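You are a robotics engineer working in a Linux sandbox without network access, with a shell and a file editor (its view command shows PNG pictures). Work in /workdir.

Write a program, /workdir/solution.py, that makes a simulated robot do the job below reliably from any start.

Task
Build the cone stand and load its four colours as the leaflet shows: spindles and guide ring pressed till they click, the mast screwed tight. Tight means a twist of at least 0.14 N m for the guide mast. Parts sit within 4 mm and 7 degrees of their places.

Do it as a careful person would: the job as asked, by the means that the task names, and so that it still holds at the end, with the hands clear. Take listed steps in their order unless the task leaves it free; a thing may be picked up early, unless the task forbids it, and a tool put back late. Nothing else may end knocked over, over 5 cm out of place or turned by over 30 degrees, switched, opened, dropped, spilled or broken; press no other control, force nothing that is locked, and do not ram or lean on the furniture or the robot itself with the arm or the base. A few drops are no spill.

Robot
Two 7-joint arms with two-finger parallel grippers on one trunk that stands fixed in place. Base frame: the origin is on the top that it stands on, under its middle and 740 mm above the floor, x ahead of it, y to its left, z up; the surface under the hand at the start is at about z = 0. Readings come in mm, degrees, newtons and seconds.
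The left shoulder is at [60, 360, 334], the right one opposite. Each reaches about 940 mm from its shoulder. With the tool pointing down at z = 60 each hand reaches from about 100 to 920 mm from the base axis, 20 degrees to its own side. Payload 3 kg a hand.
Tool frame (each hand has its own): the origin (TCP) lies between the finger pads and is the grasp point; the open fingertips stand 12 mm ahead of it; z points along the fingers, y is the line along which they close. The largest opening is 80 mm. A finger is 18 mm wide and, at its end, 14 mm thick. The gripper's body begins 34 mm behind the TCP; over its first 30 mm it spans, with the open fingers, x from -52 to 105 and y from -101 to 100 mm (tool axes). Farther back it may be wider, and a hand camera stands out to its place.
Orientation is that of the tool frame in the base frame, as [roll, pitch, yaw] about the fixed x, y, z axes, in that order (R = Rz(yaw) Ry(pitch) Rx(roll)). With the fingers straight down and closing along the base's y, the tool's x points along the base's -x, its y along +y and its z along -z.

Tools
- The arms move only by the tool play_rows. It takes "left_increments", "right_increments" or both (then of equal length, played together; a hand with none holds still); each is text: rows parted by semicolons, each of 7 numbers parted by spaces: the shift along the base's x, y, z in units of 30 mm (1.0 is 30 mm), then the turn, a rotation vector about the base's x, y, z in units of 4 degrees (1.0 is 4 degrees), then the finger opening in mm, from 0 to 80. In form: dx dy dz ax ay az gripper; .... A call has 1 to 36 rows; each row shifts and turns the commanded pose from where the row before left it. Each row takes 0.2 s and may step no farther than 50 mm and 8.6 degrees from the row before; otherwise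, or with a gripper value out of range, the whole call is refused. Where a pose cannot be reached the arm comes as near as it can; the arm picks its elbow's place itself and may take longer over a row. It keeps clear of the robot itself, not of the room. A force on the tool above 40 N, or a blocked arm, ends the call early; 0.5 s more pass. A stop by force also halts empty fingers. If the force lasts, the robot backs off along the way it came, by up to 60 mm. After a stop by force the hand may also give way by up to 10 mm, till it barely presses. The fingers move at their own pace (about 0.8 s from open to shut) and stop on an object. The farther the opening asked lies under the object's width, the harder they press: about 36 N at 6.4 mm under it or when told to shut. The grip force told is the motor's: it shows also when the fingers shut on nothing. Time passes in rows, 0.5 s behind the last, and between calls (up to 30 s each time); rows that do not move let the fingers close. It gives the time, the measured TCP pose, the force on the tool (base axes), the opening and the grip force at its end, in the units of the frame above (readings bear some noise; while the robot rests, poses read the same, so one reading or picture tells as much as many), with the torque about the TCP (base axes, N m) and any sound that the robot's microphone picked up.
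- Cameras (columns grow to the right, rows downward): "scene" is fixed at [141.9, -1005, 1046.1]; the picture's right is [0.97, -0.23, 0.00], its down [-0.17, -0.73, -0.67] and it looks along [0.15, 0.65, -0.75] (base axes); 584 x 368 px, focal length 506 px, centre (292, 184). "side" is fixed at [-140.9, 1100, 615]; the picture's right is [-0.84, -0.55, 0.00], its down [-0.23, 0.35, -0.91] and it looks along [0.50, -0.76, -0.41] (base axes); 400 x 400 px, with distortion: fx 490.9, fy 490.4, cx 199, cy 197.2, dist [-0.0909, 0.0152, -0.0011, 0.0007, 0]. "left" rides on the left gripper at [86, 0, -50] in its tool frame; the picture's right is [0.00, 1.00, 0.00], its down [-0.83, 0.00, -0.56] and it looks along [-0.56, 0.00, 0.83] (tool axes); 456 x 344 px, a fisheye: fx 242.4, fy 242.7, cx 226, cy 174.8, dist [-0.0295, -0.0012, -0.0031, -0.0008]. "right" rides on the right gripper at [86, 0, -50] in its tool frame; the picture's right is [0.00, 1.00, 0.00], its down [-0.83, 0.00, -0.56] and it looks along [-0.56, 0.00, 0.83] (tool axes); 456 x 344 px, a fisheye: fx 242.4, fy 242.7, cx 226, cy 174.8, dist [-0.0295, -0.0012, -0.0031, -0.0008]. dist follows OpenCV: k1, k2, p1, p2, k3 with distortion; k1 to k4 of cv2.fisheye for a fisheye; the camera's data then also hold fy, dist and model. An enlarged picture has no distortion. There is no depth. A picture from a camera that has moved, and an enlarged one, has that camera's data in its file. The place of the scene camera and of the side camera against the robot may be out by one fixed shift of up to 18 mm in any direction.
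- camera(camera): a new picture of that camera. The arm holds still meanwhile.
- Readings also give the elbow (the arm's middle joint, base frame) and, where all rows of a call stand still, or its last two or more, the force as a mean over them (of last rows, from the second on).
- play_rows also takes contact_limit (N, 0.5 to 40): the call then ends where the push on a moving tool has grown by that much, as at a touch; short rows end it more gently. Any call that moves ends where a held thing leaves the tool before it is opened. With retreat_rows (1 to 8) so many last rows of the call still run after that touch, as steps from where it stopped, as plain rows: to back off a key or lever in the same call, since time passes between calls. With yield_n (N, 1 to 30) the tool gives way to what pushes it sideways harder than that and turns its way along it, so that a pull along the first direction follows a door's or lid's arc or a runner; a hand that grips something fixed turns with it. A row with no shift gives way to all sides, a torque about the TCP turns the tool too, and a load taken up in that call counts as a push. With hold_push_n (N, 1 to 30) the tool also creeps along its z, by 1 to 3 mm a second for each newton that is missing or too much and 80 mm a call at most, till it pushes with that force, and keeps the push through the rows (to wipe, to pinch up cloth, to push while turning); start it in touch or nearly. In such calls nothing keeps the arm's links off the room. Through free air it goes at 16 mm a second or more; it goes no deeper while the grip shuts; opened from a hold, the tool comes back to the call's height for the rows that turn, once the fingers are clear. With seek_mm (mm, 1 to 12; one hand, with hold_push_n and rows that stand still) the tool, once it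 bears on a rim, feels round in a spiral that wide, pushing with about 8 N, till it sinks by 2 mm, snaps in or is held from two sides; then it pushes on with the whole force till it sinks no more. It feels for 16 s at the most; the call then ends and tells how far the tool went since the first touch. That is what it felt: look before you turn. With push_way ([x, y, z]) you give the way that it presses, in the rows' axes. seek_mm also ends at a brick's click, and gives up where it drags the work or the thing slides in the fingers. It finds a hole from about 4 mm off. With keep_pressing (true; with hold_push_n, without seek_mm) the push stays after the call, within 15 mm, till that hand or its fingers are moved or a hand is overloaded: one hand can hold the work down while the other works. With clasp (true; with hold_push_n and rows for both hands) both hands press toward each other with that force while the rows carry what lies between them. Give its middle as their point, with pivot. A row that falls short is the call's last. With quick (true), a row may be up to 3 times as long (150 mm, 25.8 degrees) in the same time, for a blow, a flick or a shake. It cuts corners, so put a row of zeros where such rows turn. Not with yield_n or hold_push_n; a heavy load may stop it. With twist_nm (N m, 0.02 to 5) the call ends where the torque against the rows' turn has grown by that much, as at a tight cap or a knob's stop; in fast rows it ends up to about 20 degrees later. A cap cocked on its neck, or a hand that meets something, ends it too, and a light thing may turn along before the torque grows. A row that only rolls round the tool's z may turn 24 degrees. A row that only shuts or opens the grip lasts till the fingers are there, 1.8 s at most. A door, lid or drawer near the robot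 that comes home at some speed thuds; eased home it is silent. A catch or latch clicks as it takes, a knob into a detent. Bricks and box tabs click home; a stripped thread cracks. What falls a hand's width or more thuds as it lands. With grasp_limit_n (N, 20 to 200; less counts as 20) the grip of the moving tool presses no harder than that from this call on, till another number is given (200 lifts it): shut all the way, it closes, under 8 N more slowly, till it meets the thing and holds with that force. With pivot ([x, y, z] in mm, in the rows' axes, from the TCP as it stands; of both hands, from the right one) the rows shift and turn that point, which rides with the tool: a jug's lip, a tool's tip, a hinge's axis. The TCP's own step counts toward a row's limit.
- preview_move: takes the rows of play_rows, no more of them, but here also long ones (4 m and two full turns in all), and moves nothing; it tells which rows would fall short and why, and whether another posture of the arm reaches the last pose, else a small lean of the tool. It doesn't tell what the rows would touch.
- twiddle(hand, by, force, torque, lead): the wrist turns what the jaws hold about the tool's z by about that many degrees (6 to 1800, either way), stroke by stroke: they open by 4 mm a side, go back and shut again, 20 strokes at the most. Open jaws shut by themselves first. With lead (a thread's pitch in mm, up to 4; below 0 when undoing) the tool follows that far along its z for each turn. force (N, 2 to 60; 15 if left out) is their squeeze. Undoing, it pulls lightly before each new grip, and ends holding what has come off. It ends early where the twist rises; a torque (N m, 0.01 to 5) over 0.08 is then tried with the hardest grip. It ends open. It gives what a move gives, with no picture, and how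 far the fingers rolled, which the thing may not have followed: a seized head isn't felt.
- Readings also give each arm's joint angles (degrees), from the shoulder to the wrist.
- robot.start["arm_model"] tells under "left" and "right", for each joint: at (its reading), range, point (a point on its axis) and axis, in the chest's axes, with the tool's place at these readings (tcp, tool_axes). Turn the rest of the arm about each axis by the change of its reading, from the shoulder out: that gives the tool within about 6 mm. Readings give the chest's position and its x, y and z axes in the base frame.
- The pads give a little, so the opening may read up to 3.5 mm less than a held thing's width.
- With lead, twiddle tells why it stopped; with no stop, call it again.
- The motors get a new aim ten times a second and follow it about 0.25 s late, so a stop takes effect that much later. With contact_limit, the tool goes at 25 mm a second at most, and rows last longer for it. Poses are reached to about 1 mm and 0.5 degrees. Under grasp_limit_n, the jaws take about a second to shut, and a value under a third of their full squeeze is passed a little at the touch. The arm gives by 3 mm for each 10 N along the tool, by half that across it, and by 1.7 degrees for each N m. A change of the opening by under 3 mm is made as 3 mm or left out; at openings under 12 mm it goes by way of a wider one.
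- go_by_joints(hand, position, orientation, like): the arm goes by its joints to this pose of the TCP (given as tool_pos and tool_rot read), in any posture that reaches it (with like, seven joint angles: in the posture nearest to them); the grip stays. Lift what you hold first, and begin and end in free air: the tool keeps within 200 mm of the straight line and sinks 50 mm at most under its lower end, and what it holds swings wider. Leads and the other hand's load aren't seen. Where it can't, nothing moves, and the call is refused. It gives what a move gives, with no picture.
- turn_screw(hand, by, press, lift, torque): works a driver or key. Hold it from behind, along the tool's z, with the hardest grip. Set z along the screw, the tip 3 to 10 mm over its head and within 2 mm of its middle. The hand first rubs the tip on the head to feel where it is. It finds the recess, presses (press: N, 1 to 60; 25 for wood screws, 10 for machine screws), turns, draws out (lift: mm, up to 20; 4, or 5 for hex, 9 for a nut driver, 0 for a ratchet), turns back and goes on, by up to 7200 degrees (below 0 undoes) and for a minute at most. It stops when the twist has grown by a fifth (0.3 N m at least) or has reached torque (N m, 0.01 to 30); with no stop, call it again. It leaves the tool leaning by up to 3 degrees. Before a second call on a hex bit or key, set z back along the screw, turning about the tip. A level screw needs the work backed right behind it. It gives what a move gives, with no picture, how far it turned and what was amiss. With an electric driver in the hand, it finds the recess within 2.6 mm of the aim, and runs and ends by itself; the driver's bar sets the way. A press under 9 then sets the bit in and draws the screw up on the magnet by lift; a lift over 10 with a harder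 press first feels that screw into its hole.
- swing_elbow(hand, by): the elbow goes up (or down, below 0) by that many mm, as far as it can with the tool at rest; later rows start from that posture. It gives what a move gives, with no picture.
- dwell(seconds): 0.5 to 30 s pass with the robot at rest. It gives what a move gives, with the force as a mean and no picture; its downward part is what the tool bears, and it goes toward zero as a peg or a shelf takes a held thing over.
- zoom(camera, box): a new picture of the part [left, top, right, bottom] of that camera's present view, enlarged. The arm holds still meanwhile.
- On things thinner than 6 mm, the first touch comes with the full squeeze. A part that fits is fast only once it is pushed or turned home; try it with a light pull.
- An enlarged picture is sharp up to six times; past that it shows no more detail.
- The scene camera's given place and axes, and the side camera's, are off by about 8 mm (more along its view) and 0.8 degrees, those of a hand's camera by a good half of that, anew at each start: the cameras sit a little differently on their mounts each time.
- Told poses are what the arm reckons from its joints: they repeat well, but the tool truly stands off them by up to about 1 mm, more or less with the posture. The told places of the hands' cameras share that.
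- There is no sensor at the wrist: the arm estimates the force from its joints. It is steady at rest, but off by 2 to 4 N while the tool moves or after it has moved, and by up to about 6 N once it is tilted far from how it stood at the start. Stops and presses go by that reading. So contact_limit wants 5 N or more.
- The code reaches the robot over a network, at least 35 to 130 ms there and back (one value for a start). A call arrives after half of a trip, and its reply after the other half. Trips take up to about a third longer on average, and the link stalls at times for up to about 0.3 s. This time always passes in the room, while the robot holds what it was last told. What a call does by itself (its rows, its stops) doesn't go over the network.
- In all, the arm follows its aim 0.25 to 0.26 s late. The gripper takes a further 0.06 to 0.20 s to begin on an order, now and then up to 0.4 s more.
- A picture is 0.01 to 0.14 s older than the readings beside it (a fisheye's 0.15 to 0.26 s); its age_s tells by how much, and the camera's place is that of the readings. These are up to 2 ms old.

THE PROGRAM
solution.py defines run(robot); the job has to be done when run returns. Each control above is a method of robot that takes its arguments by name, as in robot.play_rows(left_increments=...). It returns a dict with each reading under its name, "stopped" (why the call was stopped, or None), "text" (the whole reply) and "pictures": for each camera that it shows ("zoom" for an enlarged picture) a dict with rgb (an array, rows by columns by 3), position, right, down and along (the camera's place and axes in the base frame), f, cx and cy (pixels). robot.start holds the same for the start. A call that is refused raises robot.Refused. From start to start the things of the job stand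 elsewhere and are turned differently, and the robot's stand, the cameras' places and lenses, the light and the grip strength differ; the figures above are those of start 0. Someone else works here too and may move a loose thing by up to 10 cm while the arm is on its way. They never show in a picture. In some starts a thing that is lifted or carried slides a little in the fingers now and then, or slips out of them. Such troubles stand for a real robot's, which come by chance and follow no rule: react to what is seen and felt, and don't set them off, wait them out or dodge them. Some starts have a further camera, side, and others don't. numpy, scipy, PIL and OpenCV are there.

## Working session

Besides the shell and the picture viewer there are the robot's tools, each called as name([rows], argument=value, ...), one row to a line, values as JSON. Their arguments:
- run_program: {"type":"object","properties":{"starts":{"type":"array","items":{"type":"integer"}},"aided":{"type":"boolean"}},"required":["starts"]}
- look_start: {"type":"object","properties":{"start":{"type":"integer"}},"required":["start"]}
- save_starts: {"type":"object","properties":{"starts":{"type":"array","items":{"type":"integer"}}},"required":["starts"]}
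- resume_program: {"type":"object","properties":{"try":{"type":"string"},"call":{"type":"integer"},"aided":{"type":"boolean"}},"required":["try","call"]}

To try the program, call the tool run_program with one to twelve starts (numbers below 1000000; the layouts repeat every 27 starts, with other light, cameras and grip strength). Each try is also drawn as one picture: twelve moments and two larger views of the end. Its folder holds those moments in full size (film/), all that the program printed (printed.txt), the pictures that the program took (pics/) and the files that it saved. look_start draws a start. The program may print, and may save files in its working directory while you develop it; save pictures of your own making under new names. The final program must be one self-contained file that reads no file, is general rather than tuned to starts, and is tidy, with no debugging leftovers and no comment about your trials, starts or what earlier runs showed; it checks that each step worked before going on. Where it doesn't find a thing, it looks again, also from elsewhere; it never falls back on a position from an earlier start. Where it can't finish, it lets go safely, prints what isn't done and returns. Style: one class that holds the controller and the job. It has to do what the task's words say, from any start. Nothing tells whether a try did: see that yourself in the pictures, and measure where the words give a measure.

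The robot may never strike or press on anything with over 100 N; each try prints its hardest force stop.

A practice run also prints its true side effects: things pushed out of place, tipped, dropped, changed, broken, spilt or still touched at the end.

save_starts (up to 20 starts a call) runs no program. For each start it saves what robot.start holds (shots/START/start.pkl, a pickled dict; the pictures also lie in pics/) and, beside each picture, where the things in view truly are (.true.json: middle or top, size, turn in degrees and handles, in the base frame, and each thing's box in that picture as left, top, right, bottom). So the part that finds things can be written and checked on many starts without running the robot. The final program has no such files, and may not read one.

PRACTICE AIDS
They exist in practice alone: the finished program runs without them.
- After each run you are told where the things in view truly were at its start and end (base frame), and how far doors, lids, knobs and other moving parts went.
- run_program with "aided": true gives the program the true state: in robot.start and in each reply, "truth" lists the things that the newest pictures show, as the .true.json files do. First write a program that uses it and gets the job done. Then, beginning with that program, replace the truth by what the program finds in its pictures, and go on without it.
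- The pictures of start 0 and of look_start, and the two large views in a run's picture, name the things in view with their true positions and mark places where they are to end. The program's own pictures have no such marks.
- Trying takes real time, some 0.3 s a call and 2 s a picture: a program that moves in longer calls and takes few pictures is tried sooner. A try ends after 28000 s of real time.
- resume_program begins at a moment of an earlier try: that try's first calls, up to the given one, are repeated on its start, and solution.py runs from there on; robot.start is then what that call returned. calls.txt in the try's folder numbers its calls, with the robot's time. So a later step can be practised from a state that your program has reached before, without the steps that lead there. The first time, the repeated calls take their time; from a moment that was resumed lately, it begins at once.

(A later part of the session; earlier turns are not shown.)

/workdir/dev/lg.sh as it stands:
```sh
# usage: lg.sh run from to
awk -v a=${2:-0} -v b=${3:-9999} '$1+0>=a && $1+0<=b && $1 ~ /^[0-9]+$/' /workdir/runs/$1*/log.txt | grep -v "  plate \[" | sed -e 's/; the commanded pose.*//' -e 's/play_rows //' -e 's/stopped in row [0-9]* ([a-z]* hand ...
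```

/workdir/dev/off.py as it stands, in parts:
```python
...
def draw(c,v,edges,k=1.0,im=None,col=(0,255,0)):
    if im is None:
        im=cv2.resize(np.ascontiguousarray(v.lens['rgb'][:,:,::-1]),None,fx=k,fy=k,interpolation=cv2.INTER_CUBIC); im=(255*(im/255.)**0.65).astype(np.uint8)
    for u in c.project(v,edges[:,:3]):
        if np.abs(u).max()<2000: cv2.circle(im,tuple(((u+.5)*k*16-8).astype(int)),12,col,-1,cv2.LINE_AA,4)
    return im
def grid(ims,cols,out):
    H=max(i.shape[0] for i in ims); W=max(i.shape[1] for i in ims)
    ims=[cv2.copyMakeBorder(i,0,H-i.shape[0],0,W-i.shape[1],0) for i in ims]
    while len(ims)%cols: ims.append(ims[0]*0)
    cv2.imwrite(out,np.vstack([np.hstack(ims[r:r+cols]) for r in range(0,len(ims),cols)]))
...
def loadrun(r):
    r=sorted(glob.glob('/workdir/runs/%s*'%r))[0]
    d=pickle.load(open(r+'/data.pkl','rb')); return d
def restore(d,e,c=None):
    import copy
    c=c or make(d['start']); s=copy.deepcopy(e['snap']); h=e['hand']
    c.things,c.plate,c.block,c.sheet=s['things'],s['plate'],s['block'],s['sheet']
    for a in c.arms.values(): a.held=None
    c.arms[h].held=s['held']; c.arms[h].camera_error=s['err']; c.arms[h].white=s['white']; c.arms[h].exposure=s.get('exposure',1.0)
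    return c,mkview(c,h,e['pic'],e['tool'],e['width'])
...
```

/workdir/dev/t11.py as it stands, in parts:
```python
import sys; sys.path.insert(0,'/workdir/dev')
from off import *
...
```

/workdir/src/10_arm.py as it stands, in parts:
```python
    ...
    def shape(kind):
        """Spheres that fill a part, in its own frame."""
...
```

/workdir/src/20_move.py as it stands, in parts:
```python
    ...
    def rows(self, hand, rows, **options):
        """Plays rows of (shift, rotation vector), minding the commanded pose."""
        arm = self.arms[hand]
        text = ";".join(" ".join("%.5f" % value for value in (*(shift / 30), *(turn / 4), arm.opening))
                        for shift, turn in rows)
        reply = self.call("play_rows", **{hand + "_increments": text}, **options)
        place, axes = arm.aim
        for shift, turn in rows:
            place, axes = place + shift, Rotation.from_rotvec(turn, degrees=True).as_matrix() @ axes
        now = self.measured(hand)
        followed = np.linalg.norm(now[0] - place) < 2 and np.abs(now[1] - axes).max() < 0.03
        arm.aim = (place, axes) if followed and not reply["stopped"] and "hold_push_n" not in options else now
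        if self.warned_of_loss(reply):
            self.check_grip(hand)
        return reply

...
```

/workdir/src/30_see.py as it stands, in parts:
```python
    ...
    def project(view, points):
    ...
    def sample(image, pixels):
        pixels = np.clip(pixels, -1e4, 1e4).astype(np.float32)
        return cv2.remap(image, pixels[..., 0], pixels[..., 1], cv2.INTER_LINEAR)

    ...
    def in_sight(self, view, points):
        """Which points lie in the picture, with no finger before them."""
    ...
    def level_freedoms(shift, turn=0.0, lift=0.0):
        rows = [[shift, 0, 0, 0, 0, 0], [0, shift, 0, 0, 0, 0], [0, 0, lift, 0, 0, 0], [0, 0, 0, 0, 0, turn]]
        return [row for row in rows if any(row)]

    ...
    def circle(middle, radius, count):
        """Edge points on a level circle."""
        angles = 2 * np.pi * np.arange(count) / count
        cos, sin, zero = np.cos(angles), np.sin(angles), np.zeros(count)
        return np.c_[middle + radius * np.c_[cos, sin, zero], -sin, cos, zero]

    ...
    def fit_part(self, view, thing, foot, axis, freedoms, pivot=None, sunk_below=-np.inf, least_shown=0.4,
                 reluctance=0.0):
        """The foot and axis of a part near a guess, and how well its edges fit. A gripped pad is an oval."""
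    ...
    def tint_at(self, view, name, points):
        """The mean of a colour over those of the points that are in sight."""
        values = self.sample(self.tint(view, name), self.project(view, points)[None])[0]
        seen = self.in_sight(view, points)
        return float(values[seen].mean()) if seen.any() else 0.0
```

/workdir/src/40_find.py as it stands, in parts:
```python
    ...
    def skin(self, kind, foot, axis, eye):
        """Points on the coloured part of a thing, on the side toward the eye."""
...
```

```bash
cd /workdir; for s in 3 4 5 7 8 9 10; do echo "== $s"; grep -B3 "TROUBLE" runs/021_start$s/log.txt | grep -v "  plate \[" | sed -e 's/; the commanded pose.*//' -e 's/play_rows //' -e 's/stopped in row [0-9]* ([a-z]* hand)://' -e 's/the force on the tool changed by as much as was asked/TOUCH/' -e 's/  */ /g' -e 's/T \[[^]]*\] //'| cut -c1-170 | grep -v "^--" | head -16; done; grep -h SLID runs/021*/log.txt | cut -c1-130
```

```text
== 3
209 GRIP felt pad [244.9 296.1 0. ] right [225. 12.]
217 close [247.1 296.7 0. ] true-est [ 0.9 -0.7 0.5] tilt 0
220 ! right t=473 [246.8 296.6 14.7] F [0.2, 1.6, 2.5] w 45.9 10.9 the held thing left the tool
222 TROUBLE grasp the fingers missed the felt pad
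223 GRIP felt pad [247.1 296.7 0. ] right [195. 12.]
231 close [246.4 297.4 0. ] true-est [ 0.6 -0.4 0.5] tilt 0
236 TROUBLE grasp the fingers missed the felt pad
237 GRIP felt pad [246.4 297.4 0. ] left [165. 32.]
250 TROUBLE look_closely the felt pad is not where it was
251 GRIP felt pad [246.4 297.4 0. ] left [165. 32.]
255 TROUBLE look_closely the felt pad is not where it was
== 4
326 close [ 405.1 -174.6 0. ] true-est [-0.1 -0.4 0. ] tilt 0
329 picked 41.5 42.1
331 ! right t=700 [ 403.8 -176.2 222.3] F [-1.3, -0.4, -0.8] w 27.2 0.1 heard: thud | the held thing left the tool
331 TROUBLE lose the red cone slipped out of the right hand
431 GRIP guide ring [ 269.3 -425.7 0. ] left [105. -12.]
435 ! left t=883 [ 281.2 -413.3 163.9] F [0.2, 0.5, 1.3] w 44.0 0.1 left hand out of reach, approached as far as the arm can: row 4 (row 4: the arm would meet the other a
435 off pose left [12.1 11.7 13.9 0. 0.2] [0.2, 0.5, 1.3] [ 38.5 76.3 71.6 62.6 -73.5 69.5 23.4]
435 TROUBLE grasp the left hand did not get to its pose
436 GRIP guide ring [ 269.3 -425.7 0. ] left [105. -12.]
440 ! left t=896 [ 280. -413.4 167.5] F [-1.0, 0.4, 1.0] w 44.0 0.1 left hand out of reach, approached as far as the arm can: row 4 (row 4: the arm would meet the other a
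440 off pose left [10.9 11.6 17.5 0.3 0.2] [-1.0, 0.4, 1.0] [ 37.4 81.1 79.7 62.4 -82.1 74.3 24.6]
440 TROUBLE grasp the left hand did not get to its pose
441 GRIP guide ring [ 269.3 -425.7 0. ] left [105. -12.]
442 ! left t=898 [ 280.5 -413.3 168.8] F [-0.9, 0.2, 0.0] w 44.0 0.1 left hand out of reach, approached as far as the arm can: row 1 (row 1: the arm would meet the other 
442 off pose left [ 0.2 0. -41.2 0. 0. ] [-0.9, 0.2, 0.0] [ 37.3 80.9 79.7 62.5 -82. 74.3 24.6]
442 TROUBLE grasp the left hand did not get to its pose
== 5
217 close [231.1 305.4 0. ] true-est [-1.1 0.6 0.5] tilt 0
219 ! right t=466 [232. 305.7 63.7] F [0.2, 0.2, -0.3] w 74.2 0.0 right hand out of reach, approached as far as the arm can: row 3 (row 3: the arm would meet the robot's 
219 off pose right [ 0.2 0.1 48.6 0.2 0.2] [0.2, 0.2, -0.3] [68.8 48.1 5.7 86. 7.5 53. 52.8]
219 TROUBLE grasp the right hand met something on its way down to the felt pad
296 mounted [262.3 90.1 45.5]
300 seat fit [ 0.3 0.2 -1.7] 0.90 true-est [-0.7 -0.4 0.5] tilt 0
300 GRIP felt pad [491.9 299.1 0. ] left [120. 0.]
306 TROUBLE look_closely the felt pad is not where it was
359 close [ 201.7 -239.7 0. ] true-est [-0.7 -1.3 0. ] tilt 0
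361 ! left t=700 [ 201.8 -239.4 117.2] F [-0.9, 0.3, 1.8] w 64.1 0.1 left hand out of reach, approached as far as the arm can: row 1 (row 1: the arm would meet the robot'
361 off pose left [ 0.1 0.3 37.7 0.2 0. ] [-0.9, 0.3, 1.8] [ 65.6 29.1 11.4 112.7 -8.6 39. 7.5]
361 TROUBLE grasp the left hand met something on its way down to the yellow cone
== 7
377 close [ 410.3 -273.9 0. ] true-est [-1.3 -1.1 0. ] tilt 0
380 picked 42.2 38.8
382 ! left t=760 [ 412.1 -273.9 281.5] F [0.1, 0.3, -0.7] w 12.5 0.1 heard: thud | the held thing left the tool
382 TROUBLE lose the green cone slipped out of the left hand
391 close [ 431.4 -263.9 0. ] true-est [-1.4 -1.1 0. ] tilt 0
394 picked 41.9 38.8
395 ! left t=778 [ 432.2 -264.5 112.7] F [-1.0, 1.6, 6.2] w 0.0 27.0 the held thing left the tool
395 TROUBLE lose the green cone slipped out of the left hand
444 GRIP guide ring [ 223.5 -440.5 0. ] left [225. 32.]
448 ! left t=867 [ 250.8 -418.2 168.9] F [-0.2, 2.9, -1.0] w 44.2 0.1 left hand out of reach, approached as far as the arm can: row 4 (row 4: the arm would meet the other
448 off pose left [26. 21. 18.9 0.2 0.1] [-0.2, 2.9, -1.0] [69.4 50.8 3.6 70.8 35. 48.5 95. ]
448 TROUBLE grasp the left hand did not get to its pose
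449 GRIP guide ring [ 223.5 -440.5 0. ] left [225. 32.]
452 ! left t=875 [ 241.3 -425.5 161.7] F [0.7, 2.7, 0.5] w 44.2 0.1 left hand out of reach, approached as far as the arm can: row 4 (row 4: the arm would meet the other a
452 off pose left [16.5 13.7 11.7 0.2 0. ] [0.7, 2.7, 0.5] [ 43.8 62.7 45.4 70. -13.3 44.7 118.1]
452 TROUBLE grasp the left hand did not get to its pose
== 8
423 off pose left [ 3. -0.5 6.4 -0. 0.1] [0.8, 3.5, 0.9] [73.2 39.3 1.2 93.9 -1.2 46.9 -0.1]
424 ! left t=842 [ 247.4 -301.8 116. ] F [0.9, 3.7, 0.8] w 44.2 0.0 left hand out of reach, approached as far as the arm can: row 1 (row 1: the arm would meet the robot's
424 off pose left [ 3. -0.4 6.2 -0. 0.1] [0.9, 3.7, 0.8] [73.2 39.3 1.2 93.9 -1.2 46.9 -0.1]
424 TROUBLE grasp the left hand did not get to its pose
== 9
129 close [383.3 190.1 10. ] true-est [-0.3 0.9 0. ] tilt 0
132 picked 13.2 36.5
135 ! right t=339 [405.6 -72.7 197.1] F [0.2, -1.1, 0.2] w 0.0 26.2 heard: thud | the held thing left the tool
135 TROUBLE lose the spindle slipped out of the right hand
149 TROUBLE search the spindle was not found
162 TROUBLE search the spindle was not found
175 TROUBLE search the spindle was not found
== 10
246 seat fit [-0.3 -0.3 -1.5] 0.90 true-est [-0.6 0.8 0.5] tilt 0
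246 GRIP felt pad [263.8 417.8 0. ] right [135. 32.]
254 close [262. 421.7 0. ] true-est [-1. 1.3 0.5] tilt 0
259 TROUBLE grasp the fingers missed the felt pad
436 GRIP guide ring [ 263.3 -435.5 0. ] left [105. -12.]
440 ! left t=866 [ 288.1 -412.7 177.8] F [-1.4, 2.3, 0.0] w 43.8 0.0 left hand out of reach, approached as far as the arm can: row 3 (row 3: the arm would meet the other 
440 off pose left [25. 22.1 27.8 0. 0.1] [-1.4, 2.3, 0.0] [ 38.2 76. 73.1 61.9 -74.3 71.2 22.8]
440 TROUBLE grasp the left hand did not get to its pose
441 GRIP guide ring [ 263.3 -435.5 0. ] left [105. -12.]
445 ! left t=876 [ 287.2 -412.5 184.1] F [-0.7, 1.4, 0.1] w 43.8 0.0 left hand out of reach, approached as far as the arm can: row 3 (row 3: the arm would meet the other 
445 off pose left [24.1 22.3 34.1 -0.1 -0. ] [-0.7, 1.4, 0.1] [ 37.3 78.2 77.5 62. -78.3 73.6 23.1]
445 TROUBLE grasp the left hand did not get to its pose
446 GRIP guide ring [ 263.3 -435.5 0. ] left [105. -12.]
450 ! left t=887 [ 287.2 -412.8 184.4] F [-1.0, 2.1, 1.0] w 43.8 0.0 left hand out of reach, approached as far as the arm can: row 3 (row 3: the arm would meet the other 
450 off pose left [24.1 22. 34.4 0. -0.2] [-1.0, 2.1, 1.0] [ 37.3 78.2 77.7 62.1 -78.6 73.6 23.2]
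450 TROUBLE grasp the left hand did not get to its pose
 84   hold mast 0.60 [0.0 -0.3 0.2 0.3] 0.70 SLID true-est [-0.2  0.6  0.4] tilt 0 w 23.4 27.9
139   hold spindle 0.65 [0.9 -0.7 -0.3 0.7] 0.82 SLID true-est [-0.2  0.3  0.2] tilt 0 w 13.2 27.9
255   hold pad 0.47 [1.5 0.1 -0.4 1.6] 0.71 SLID true-est [0.1 0.8 0.4] tilt 0 w 52.5 1.7
287   hold pad 0.42 [0.0 -0.3 -0.9 2.0] 0.60 SLID true-est [ 0.1  0.5 -2.3] tilt 0 w 53.1 2.7
315   hold pad 0.46 [1.2 -0.9 0.5 2.9] 0.65 SLID true-est [ 0.3 -0.8  0.1] tilt 0 w 52.5 1.1
390   hold cone 0.69 [-1.5 -1.1 -0.3 0.6] 0.81 SLID true-est [-1.7 -0.   0.3] tilt 0 w 41.2 27.6
154   hold spindle 0.67 [1.0 0.1 -0.4 0.6] 0.86 SLID true-est [-0.1 -0.2 -0.5] tilt 1 w 13.2 32.5
181   hold spindle 0.73 [1.2 0.4 0.5 -0.2] 0.86 SLID true-est [-0.9  0.4  0.1] tilt 0 w 13.2 32.9
313   hold pad 0.48 [-0.5 0.1 0.0 2.2] 0.64 SLID true-est [-1.2  1.4 -0.6] tilt 0 w 51.6 1.9
337   hold pad 0.50 [1.2 0.3 -0.6 1.5] 0.66 SLID true-est [-0.2 -0.1 -0.3] tilt 0 w 51.9 1.8
 83   hold mast 0.31 [-1.2 0.3 -14.5 -0.3] 0.75 SLID true-est [ -1.   -0.6 -15.4] tilt 1 w 23.2 35.3
111   hold spindle 0.71 [0.5 0.2 -0.2 0.8] 0.84 SLID true-est [-0.  -0.6 -0.3] tilt 0 w 13.3 34.7
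168   hold spindle 0.77 [0.0 -0.5 0.1 0.7] 0.89 SLID true-est [0.7 0.2 0.2] tilt 0 w 13.3 34.9
137   hold spindle 0.73 [-1.5 0.2 0.5 5.1] 0.82 SLID true-est [-0.6 -0.6 -0.3] tilt 0 w 13.3 41.6
314   hold pad 0.46 [-0.7 0.3 0.3 3.0] 0.58 SLID true-est [-0.2 -0.2 -0.1] tilt 0 w 51.9 1.2
380   hold cone 0.44 [0.1 -0.2 -3.4 0.0] 0.81 SLID true-est [ 0.2 -0.4 -3.9] tilt 0 w 40.5 37.0
 84   hold mast 0.49 [-1.2 -1.2 1.3 0.4] 0.69 SLID true-est [-0.1 -1.4  0.6] tilt 0 w 23.5 32.6
111   hold spindle 0.75 [-1.1 -0.4 0.2 1.2] 0.84 SLID true-est [-0.1 -1.4  0. ] tilt 0 w 13.2 32.2
141   hold spindle 0.58 [-2.6 -0.0 1.1 2.3] 0.80 SLID true-est [-0.4 -1.2 -0.1] tilt 0 w 13.4 32.5
168   hold spindle 0.80 [-1.0 0.2 0.4 0.9] 0.89 SLID true-est [ 0.7  0.2 -0.1] tilt 0 w 13.4 32.2
199   hold spindle 0.51 [-3.0 -0.2 1.1 2.8] 0.71 SLID true-est [-2.2 -0.8  0. ] tilt 0 w 13.4 32.3
294   hold pad 0.48 [-0.5 0.9 0.0 2.1] 0.59 SLID true-est [-0.3  0.5  0.6] tilt 0 w 52.4 1.4
322   hold pad 0.56 [1.0 1.3 -0.7 1.9] 0.70 SLID true-est [ 0.3 -0.1  0.2] tilt 0 w 52.9 1.3
345   hold cone 0.69 [-1.8 1.3 0.3 0.1] 0.80 SLID true-est [0.4 1.  0.8] tilt 1 w 42.3 32.4
150   hold spindle 0.73 [0.1 -0.0 0.4 0.7] 0.86 SLID true-est [-0.6  0.  -0.7] tilt 0 w 13.1 38.7
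181   hold spindle 0.73 [-0.5 0.2 -0.6 0.4] 0.91 SLID true-est [ 1.4 -0.4 -0.7] tilt 0 w 13.1 38.9
210   hold spindle 0.70 [-0.4 0.0 0.3 1.3] 0.80 SLID true-est [-0.5 -0.3  0.1] tilt 0 w 13.1 38.7
240   hold pad 0.55 [-1.1 -0.1 0.7 1.9] 0.72 SLID true-est [-1.1 -1.4 -0.1] tilt 0 w 52.5 1.4
265   hold pad 0.53 [0.3 -0.0 0.3 1.9] 0.67 SLID true-est [-0.5 -0.8  0.2] tilt 0 w 52.8 1.3
293   hold pad 0.52 [-1.6 0.6 0.6 2.6] 0.64 SLID true-est [-0.3 -0.2 -0.4] tilt 0 w 52.5 1.4
227   hold pad 0.62 [0.8 -0.2 -1.4 1.0] 0.77 SLID true-est [ 0.4 -0.3 -0.4] tilt 0 w 52.5 1.5
257   hold pad 0.40 [0.9 0.7 0.6 2.7] 0.64 SLID true-est [-0.2  0.4  0. ] tilt 0 w 52.5 1.5
284   hold pad 0.56 [0.8 0.6 0.1 2.4] 0.71 SLID true-est [-0.  -0.6 -0. ] tilt 0 w 53.1 1.1
311   hold pad 0.44 [0.0 0.4 0.1 1.8] 0.55 SLID true-est [ 0.2  0.2 -0.3] tilt 0 w 52.8 1.6
385   hold cone 0.40 [-1.4 -0.4 -15.0 -0.0] 0.71 SLID true-est [  0.3   0.6 -16. ] tilt 1 w 39.0 36.6
```

```bash
cd /workdir && W=260 sh dev/lg.sh 021_start3 205 260; sed -n 216,237p runs/021_start3/calls.txt | tr '\n' ';'; echo; W=260 sh dev/lg.sh 021_start7 376 425;  W=200 sh dev/lg.sh 021_start10 246 275; grep -h "would meet" runs/021*/log.txt | sed -e 's/.*(row [0-9]*: //' | cut -c1-70 | sort | uniq -c
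```

```text
206 off pose right [-0.3 0.7 -7.5 -0.1 0. ] [-0.7, -1.0, 0.7] [ 42.6 -2.3 7.6 164.8 -0.7 5.4 2.3]
209 seat fit [-0.1 0.3 0.8] 0.78 true-est [ 0.6 -0.5 0. ] tilt 0
209 GRIP felt pad [244.9 296.1 0. ] right [225. 12.]
217 close [247.1 296.7 0. ] true-est [ 0.9 -0.7 0.5] tilt 0
220 ! right t=473 [246.8 296.6 14.7] F [0.2, 1.6, 2.5] T [-0.11, -0.05, 0.04] w 45.9 10.9 the held thing left the tool
222 TROUBLE grasp the fingers missed the felt pad
223 GRIP felt pad [247.1 296.7 0. ] right [195. 12.]
231 close [246.4 297.4 0. ] true-est [ 0.6 -0.4 0.5] tilt 0
236 TROUBLE grasp the fingers missed the felt pad
237 GRIP felt pad [246.4 297.4 0. ] left [165. 32.]
250 TROUBLE look_closely the felt pad is not where it was
251 GRIP felt pad [246.4 297.4 0. ] left [165. 32.]
255 TROUBLE look_closely the felt pad is not where it was
255 Traceback (most recent call last):
255 cpu 38.740198467 real 649.0292060375214 t 548.8
216 466.0 s camera;217 466.4 s zoom;218 467.5 s play_rows;219 471.9 s play_rows;220 473.1 s play_rows;221 474.7 s dwell;222 475.9 s play_rows;223 481.7 s play_rows;224 483.9 s play_rows;225 485.5 s play_rows;226 487.5 s play_rows;227 489.1 s play_rows;228 490.1 s play_rows;229 491.3 s dwell;230 491.4 s camera;231 491.7 s zoom;232 492.9 s play_rows;233 497.3 s play_rows;234 498.6 s play_rows;235 500.2 s dwell;236 501.6 s play_rows;237 507.4 s play_rows;
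377 close [ 410.3 -273.9 0. ] true-est [-1.3 -1.1 0. ] tilt 0
380 picked 42.2 38.8
382 ! left t=760 [ 412.1 -273.9 281.5] F [0.1, 0.3, -0.7] T [-0.05, 0.17, -0.11] w 12.5 0.1 heard: thud | the held thing left the tool
382 TROUBLE lose the green cone slipped out of the left hand
386 found [ 430.6 -263.8 0. ] [0. 0. 1.]
386 GRIP green cone [ 430.6 -263.8 0. ] left [120. 0.]
391 close [ 431.4 -263.9 0. ] true-est [-1.4 -1.1 0. ] tilt 0
394 picked 41.9 38.8
395 ! left t=778 [ 432.2 -264.5 112.7] F [-1.0, 1.6, 6.2] T [0.04, 0.07, -0.14] w 0.0 27.0 the held thing left the tool
395 TROUBLE lose the green cone slipped out of the left hand
399 found [ 432.3 -263.8 0. ] [0. 0. 1.]
399 GRIP green cone [ 432.3 -263.8 0. ] left [120. 0.]
403 close [ 432.7 -264.2 0. ] true-est [-0.7 -0.8 0. ] tilt 0
406 picked 41.6 39.3
413 hold cone 0.77 [-0.2 0.9 0.2 0.3] 0.80 true-est [ 0.1 0.5 -0.3] tilt 1 w 41.6 39.0
415 ! left t=812 [258.2 59.9 103.7] F [-1.1, 1.6, 2.0] T [-0.25, 0.1, -0.04] w 41.6 38.3 TOUCH
415 mounted [259.5 60.8 24.2]
419 seat fit [-0.8 0.7 0.9] 0.83 true-est [-0.8 0.3 0. ] tilt 0
419 GRIP blue cone [ 293.9 -202.4 0. ] left [120. 0.]
246 seat fit [-0.3 -0.3 -1.5] 0.90 true-est [-0.6 0.8 0.5] tilt 0
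246 GRIP felt pad [263.8 417.8 0. ] right [135. 32.]
254 close [262. 421.7 0. ] true-est [-1. 1.3 0.5] tilt 0
259 TROUBLE grasp the fingers missed the felt pad
260 GRIP felt pad [262. 421.7 0. ] left [195. 32.]
273 GRIP felt pad [324.9 425.5 0. ] left [195. 32.]
      4 the arm would meet the other arm; short by 10.0 mm and 0.0 degrees)
      1 the arm would meet the other arm; short by 11.0 mm and 0.0 degrees)
      1 the arm would meet the other arm; short by 12.0 mm and 0.0 degrees)
      1 the arm would meet the other arm; short by 16.0 mm and 0.0 degrees)
      1 the arm would meet the other arm; short by 21.0 mm and 0.0 degrees)
      1 the arm would meet the other arm; short by 24.0 mm and 0.0 degrees)
      1 the arm would meet the other arm; short by 4.0 mm and 0.0 degrees)
      1 the arm would meet the other arm; short by 5.0 mm and 0.0 degrees)
      1 the arm would meet the other arm; short by 6.0 mm and 0.0 degrees)
      1 the arm would meet the other arm; short by 9.0 mm and 0.0 degrees)
      1 the arm would meet the robot's body; short by 24.0 mm and 0.0 degrees)
      1 the arm would meet the robot's body; short by 3.0 mm and 0.0 degrees)
      1 the arm would meet the robot's body; short by 5.0 mm and 0.0 degrees)
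      1 the arm would meet the robot's body; short by 6.0 mm and 0.0 degrees)
```

```bash
cd /workdir && cat > dev/sv.py <<'E'
# usage: sv.py run n1 n2 ... : montage of views, with the believed places of things drawn
import sys; sys.path.insert(0,'/workdir/dev')
from off import *
ims=[]; d=None
for a in sys.argv[1:]:
    if 'start' in a: d=loadrun(a); continue
    e=min(d['views'],key=lambda e:abs(e['n']-int(a))); c,v=restore(d,e)
    ed=[np.zeros((0,6))]+[c.circle(t.foot,8,12) for t in c.things if t.foot is not None]
    im=draw(c,v,np.vstack(ed),520/v.lens['rgb'].shape[1]); cv2.putText(im,'%d %s'%(e['n'],e['tag']),(5,15),0,0.5,(0,0,255),1); ims.append(im)
grid(ims,min(3,len(ims)),'/tmp/a.png')
E
python dev/sv.py 021_start3 231 249 250 021_start5 305 306 021_start9 138
```

```text
(no output)
```

View /tmp/a.png

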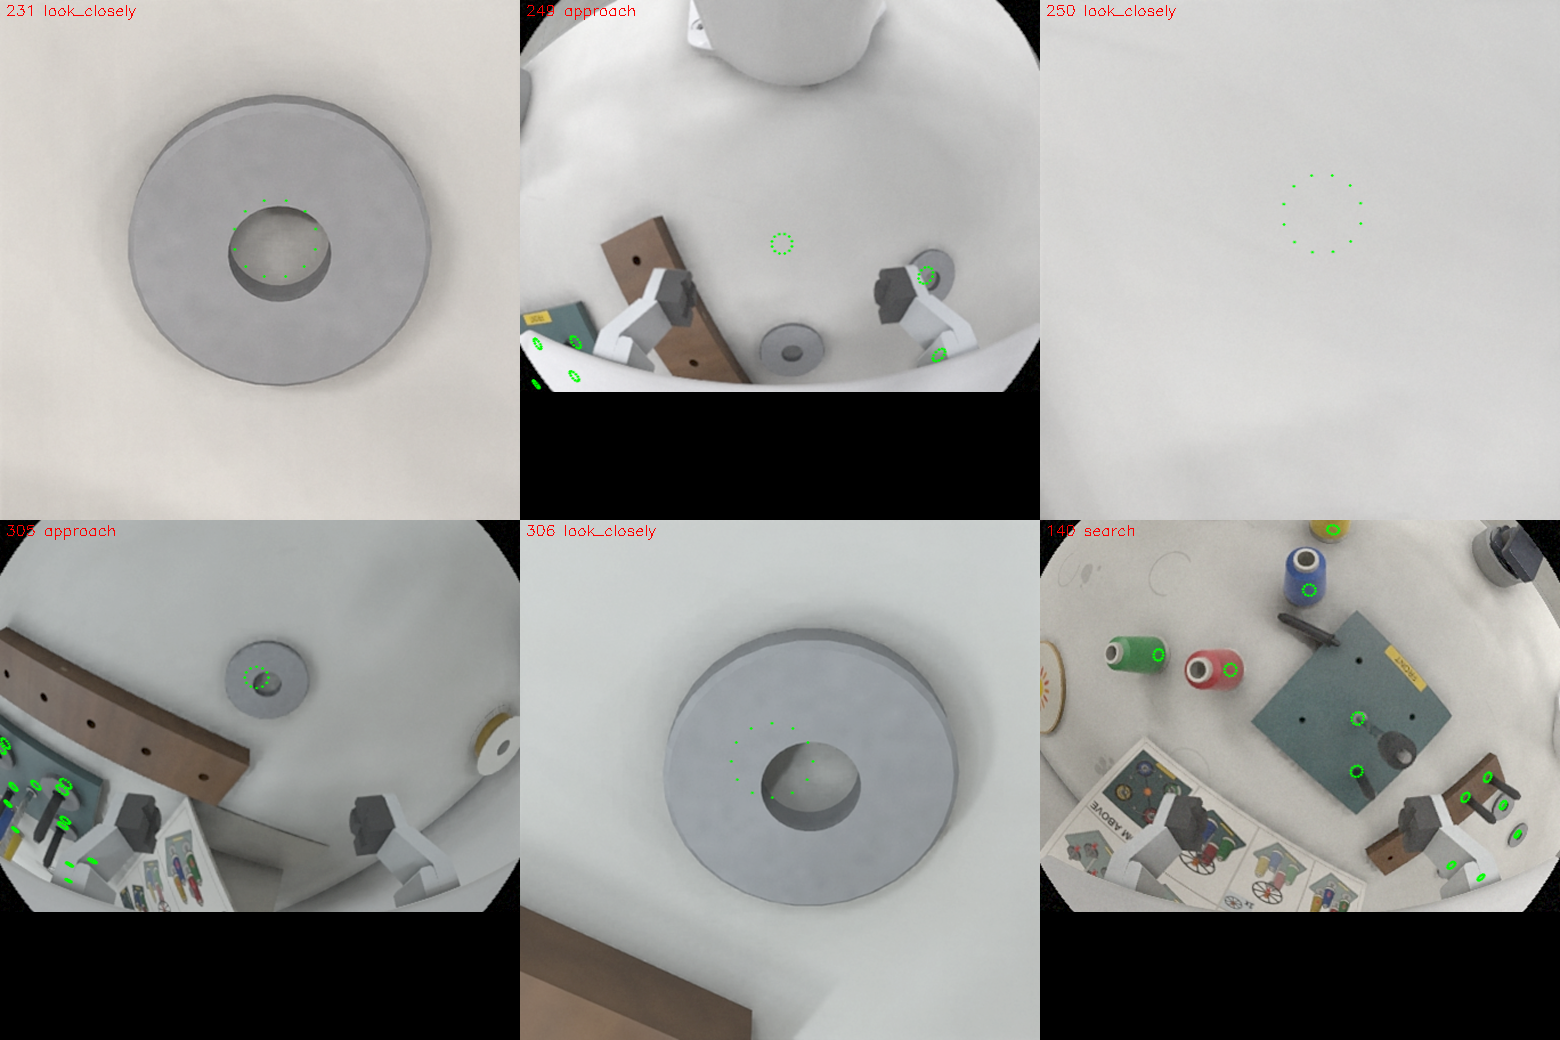

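```bash
cd /workdir && cat > dev/t12.py <<'E'
import sys; sys.path.insert(0,'/workdir/dev')
from off import *
import collections
S=collections.defaultdict(list)
for r in sorted(glob.glob('/workdir/runs/021*')):
    d=loadrun(r.split('/')[-1])
    for e in d['views']:
        if e['tag']!='look_closely': continue
        c,v=restore(d,e)
        t=min([t for t in c.things if t.foot is not None and t.seat is None],key=lambda t:np.linalg.norm((t.foot-v.tool[0])[:2]))
        f,a,s=c.fit_part(v,t,t.foot,t.axis,c.level_freedoms(12),sunk_below=20 if t.slot is not None else -99)
        if s<0.3: continue
        p=c.skin(t.kind,f,a,v.eye); px=c.project(v,p)[c.in_sight(v,p)]
        hsv=np.median(c.sample(v.hsv,px[None])[0],axis=0); col=c.tint_at(v,t.tint,p)
        S[t.kind+' '+t.tint].append([s,col,*hsv])
        if col<0.45: print(r[-7:],e['n'],t.name,'%.2f %.2f'%(s,col),hsv,'exp %.2f'%c.arms[e['hand']].exposure)
for k,x in S.items(): x=np.array(x); print(k,len(x),x.min(0),np.median(x,0),x.max(0))
E
python dev/t12.py
```

```text
_start1 275 felt pad 0.72 0.42 [229.19   0.07   0.83] exp 1.01
start10 228 felt pad 0.72 0.40 [226.52   0.06   0.84] exp 1.05
_start3 217 felt pad 0.75 0.23 [224.77   0.07   0.9 ] exp 0.90
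_start4 302 felt pad 0.74 0.32 [220.47   0.07   0.88] exp 1.04
_start5 74 guide mast 0.81 0.19 [214.19   0.03   0.42] exp 0.80
_start5 283 felt pad 0.71 0.40 [222.93   0.07   0.84] exp 1.06
_start5 306 felt pad 0.70 0.20 [223.59   0.07   0.93] exp 0.95
_start5 311 felt pad 0.71 0.34 [224.04   0.07   0.87] exp 1.04
mast black 8 [  0.78   0.19 162.9    0.02   0.27] [  0.81   0.62 207.82   0.03   0.34] [  0.84   0.88 235.86   0.04   0.42]
spindle black 30 [ 0.71  0.66 21.14  0.03  0.18] [  0.75   0.83 112.06   0.06   0.25] [  0.88   0.97 252.76   0.12   0.33]
pad felt 29 [  0.67   0.2  215.22   0.04   0.52] [  0.72   0.58 224.36   0.07   0.77] [  0.77   1.   231.91   0.08   0.93]
cone red 7 [  0.74   0.86 347.02   0.51   0.62] [  0.75   0.99 357.74   0.58   0.81] [  0.76   0.99 358.16   0.62   1.01]
cone yellow 7 [ 0.74  0.99 44.71  0.66  0.78] [ 0.75  1.   45.8   0.67  1.02] [ 0.76  1.   46.45  0.69  1.23]
cone green 8 [  0.73   0.67 129.37   0.42   0.44] [  0.75   0.79 130.66   0.45   0.62] [  0.75   0.83 131.63   0.47   0.75]
cone blue 6 [  0.75   0.93 225.02   0.55   0.69] [  0.76   0.98 225.69   0.57   0.74] [  0.77   0.99 226.13   0.59   0.89]
ring orange 4 [ 0.62  0.85 22.22  0.75  0.82] [ 0.62  0.93 22.45  0.76  1.06] [ 0.67  1.   22.71  0.78  1.33]
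```

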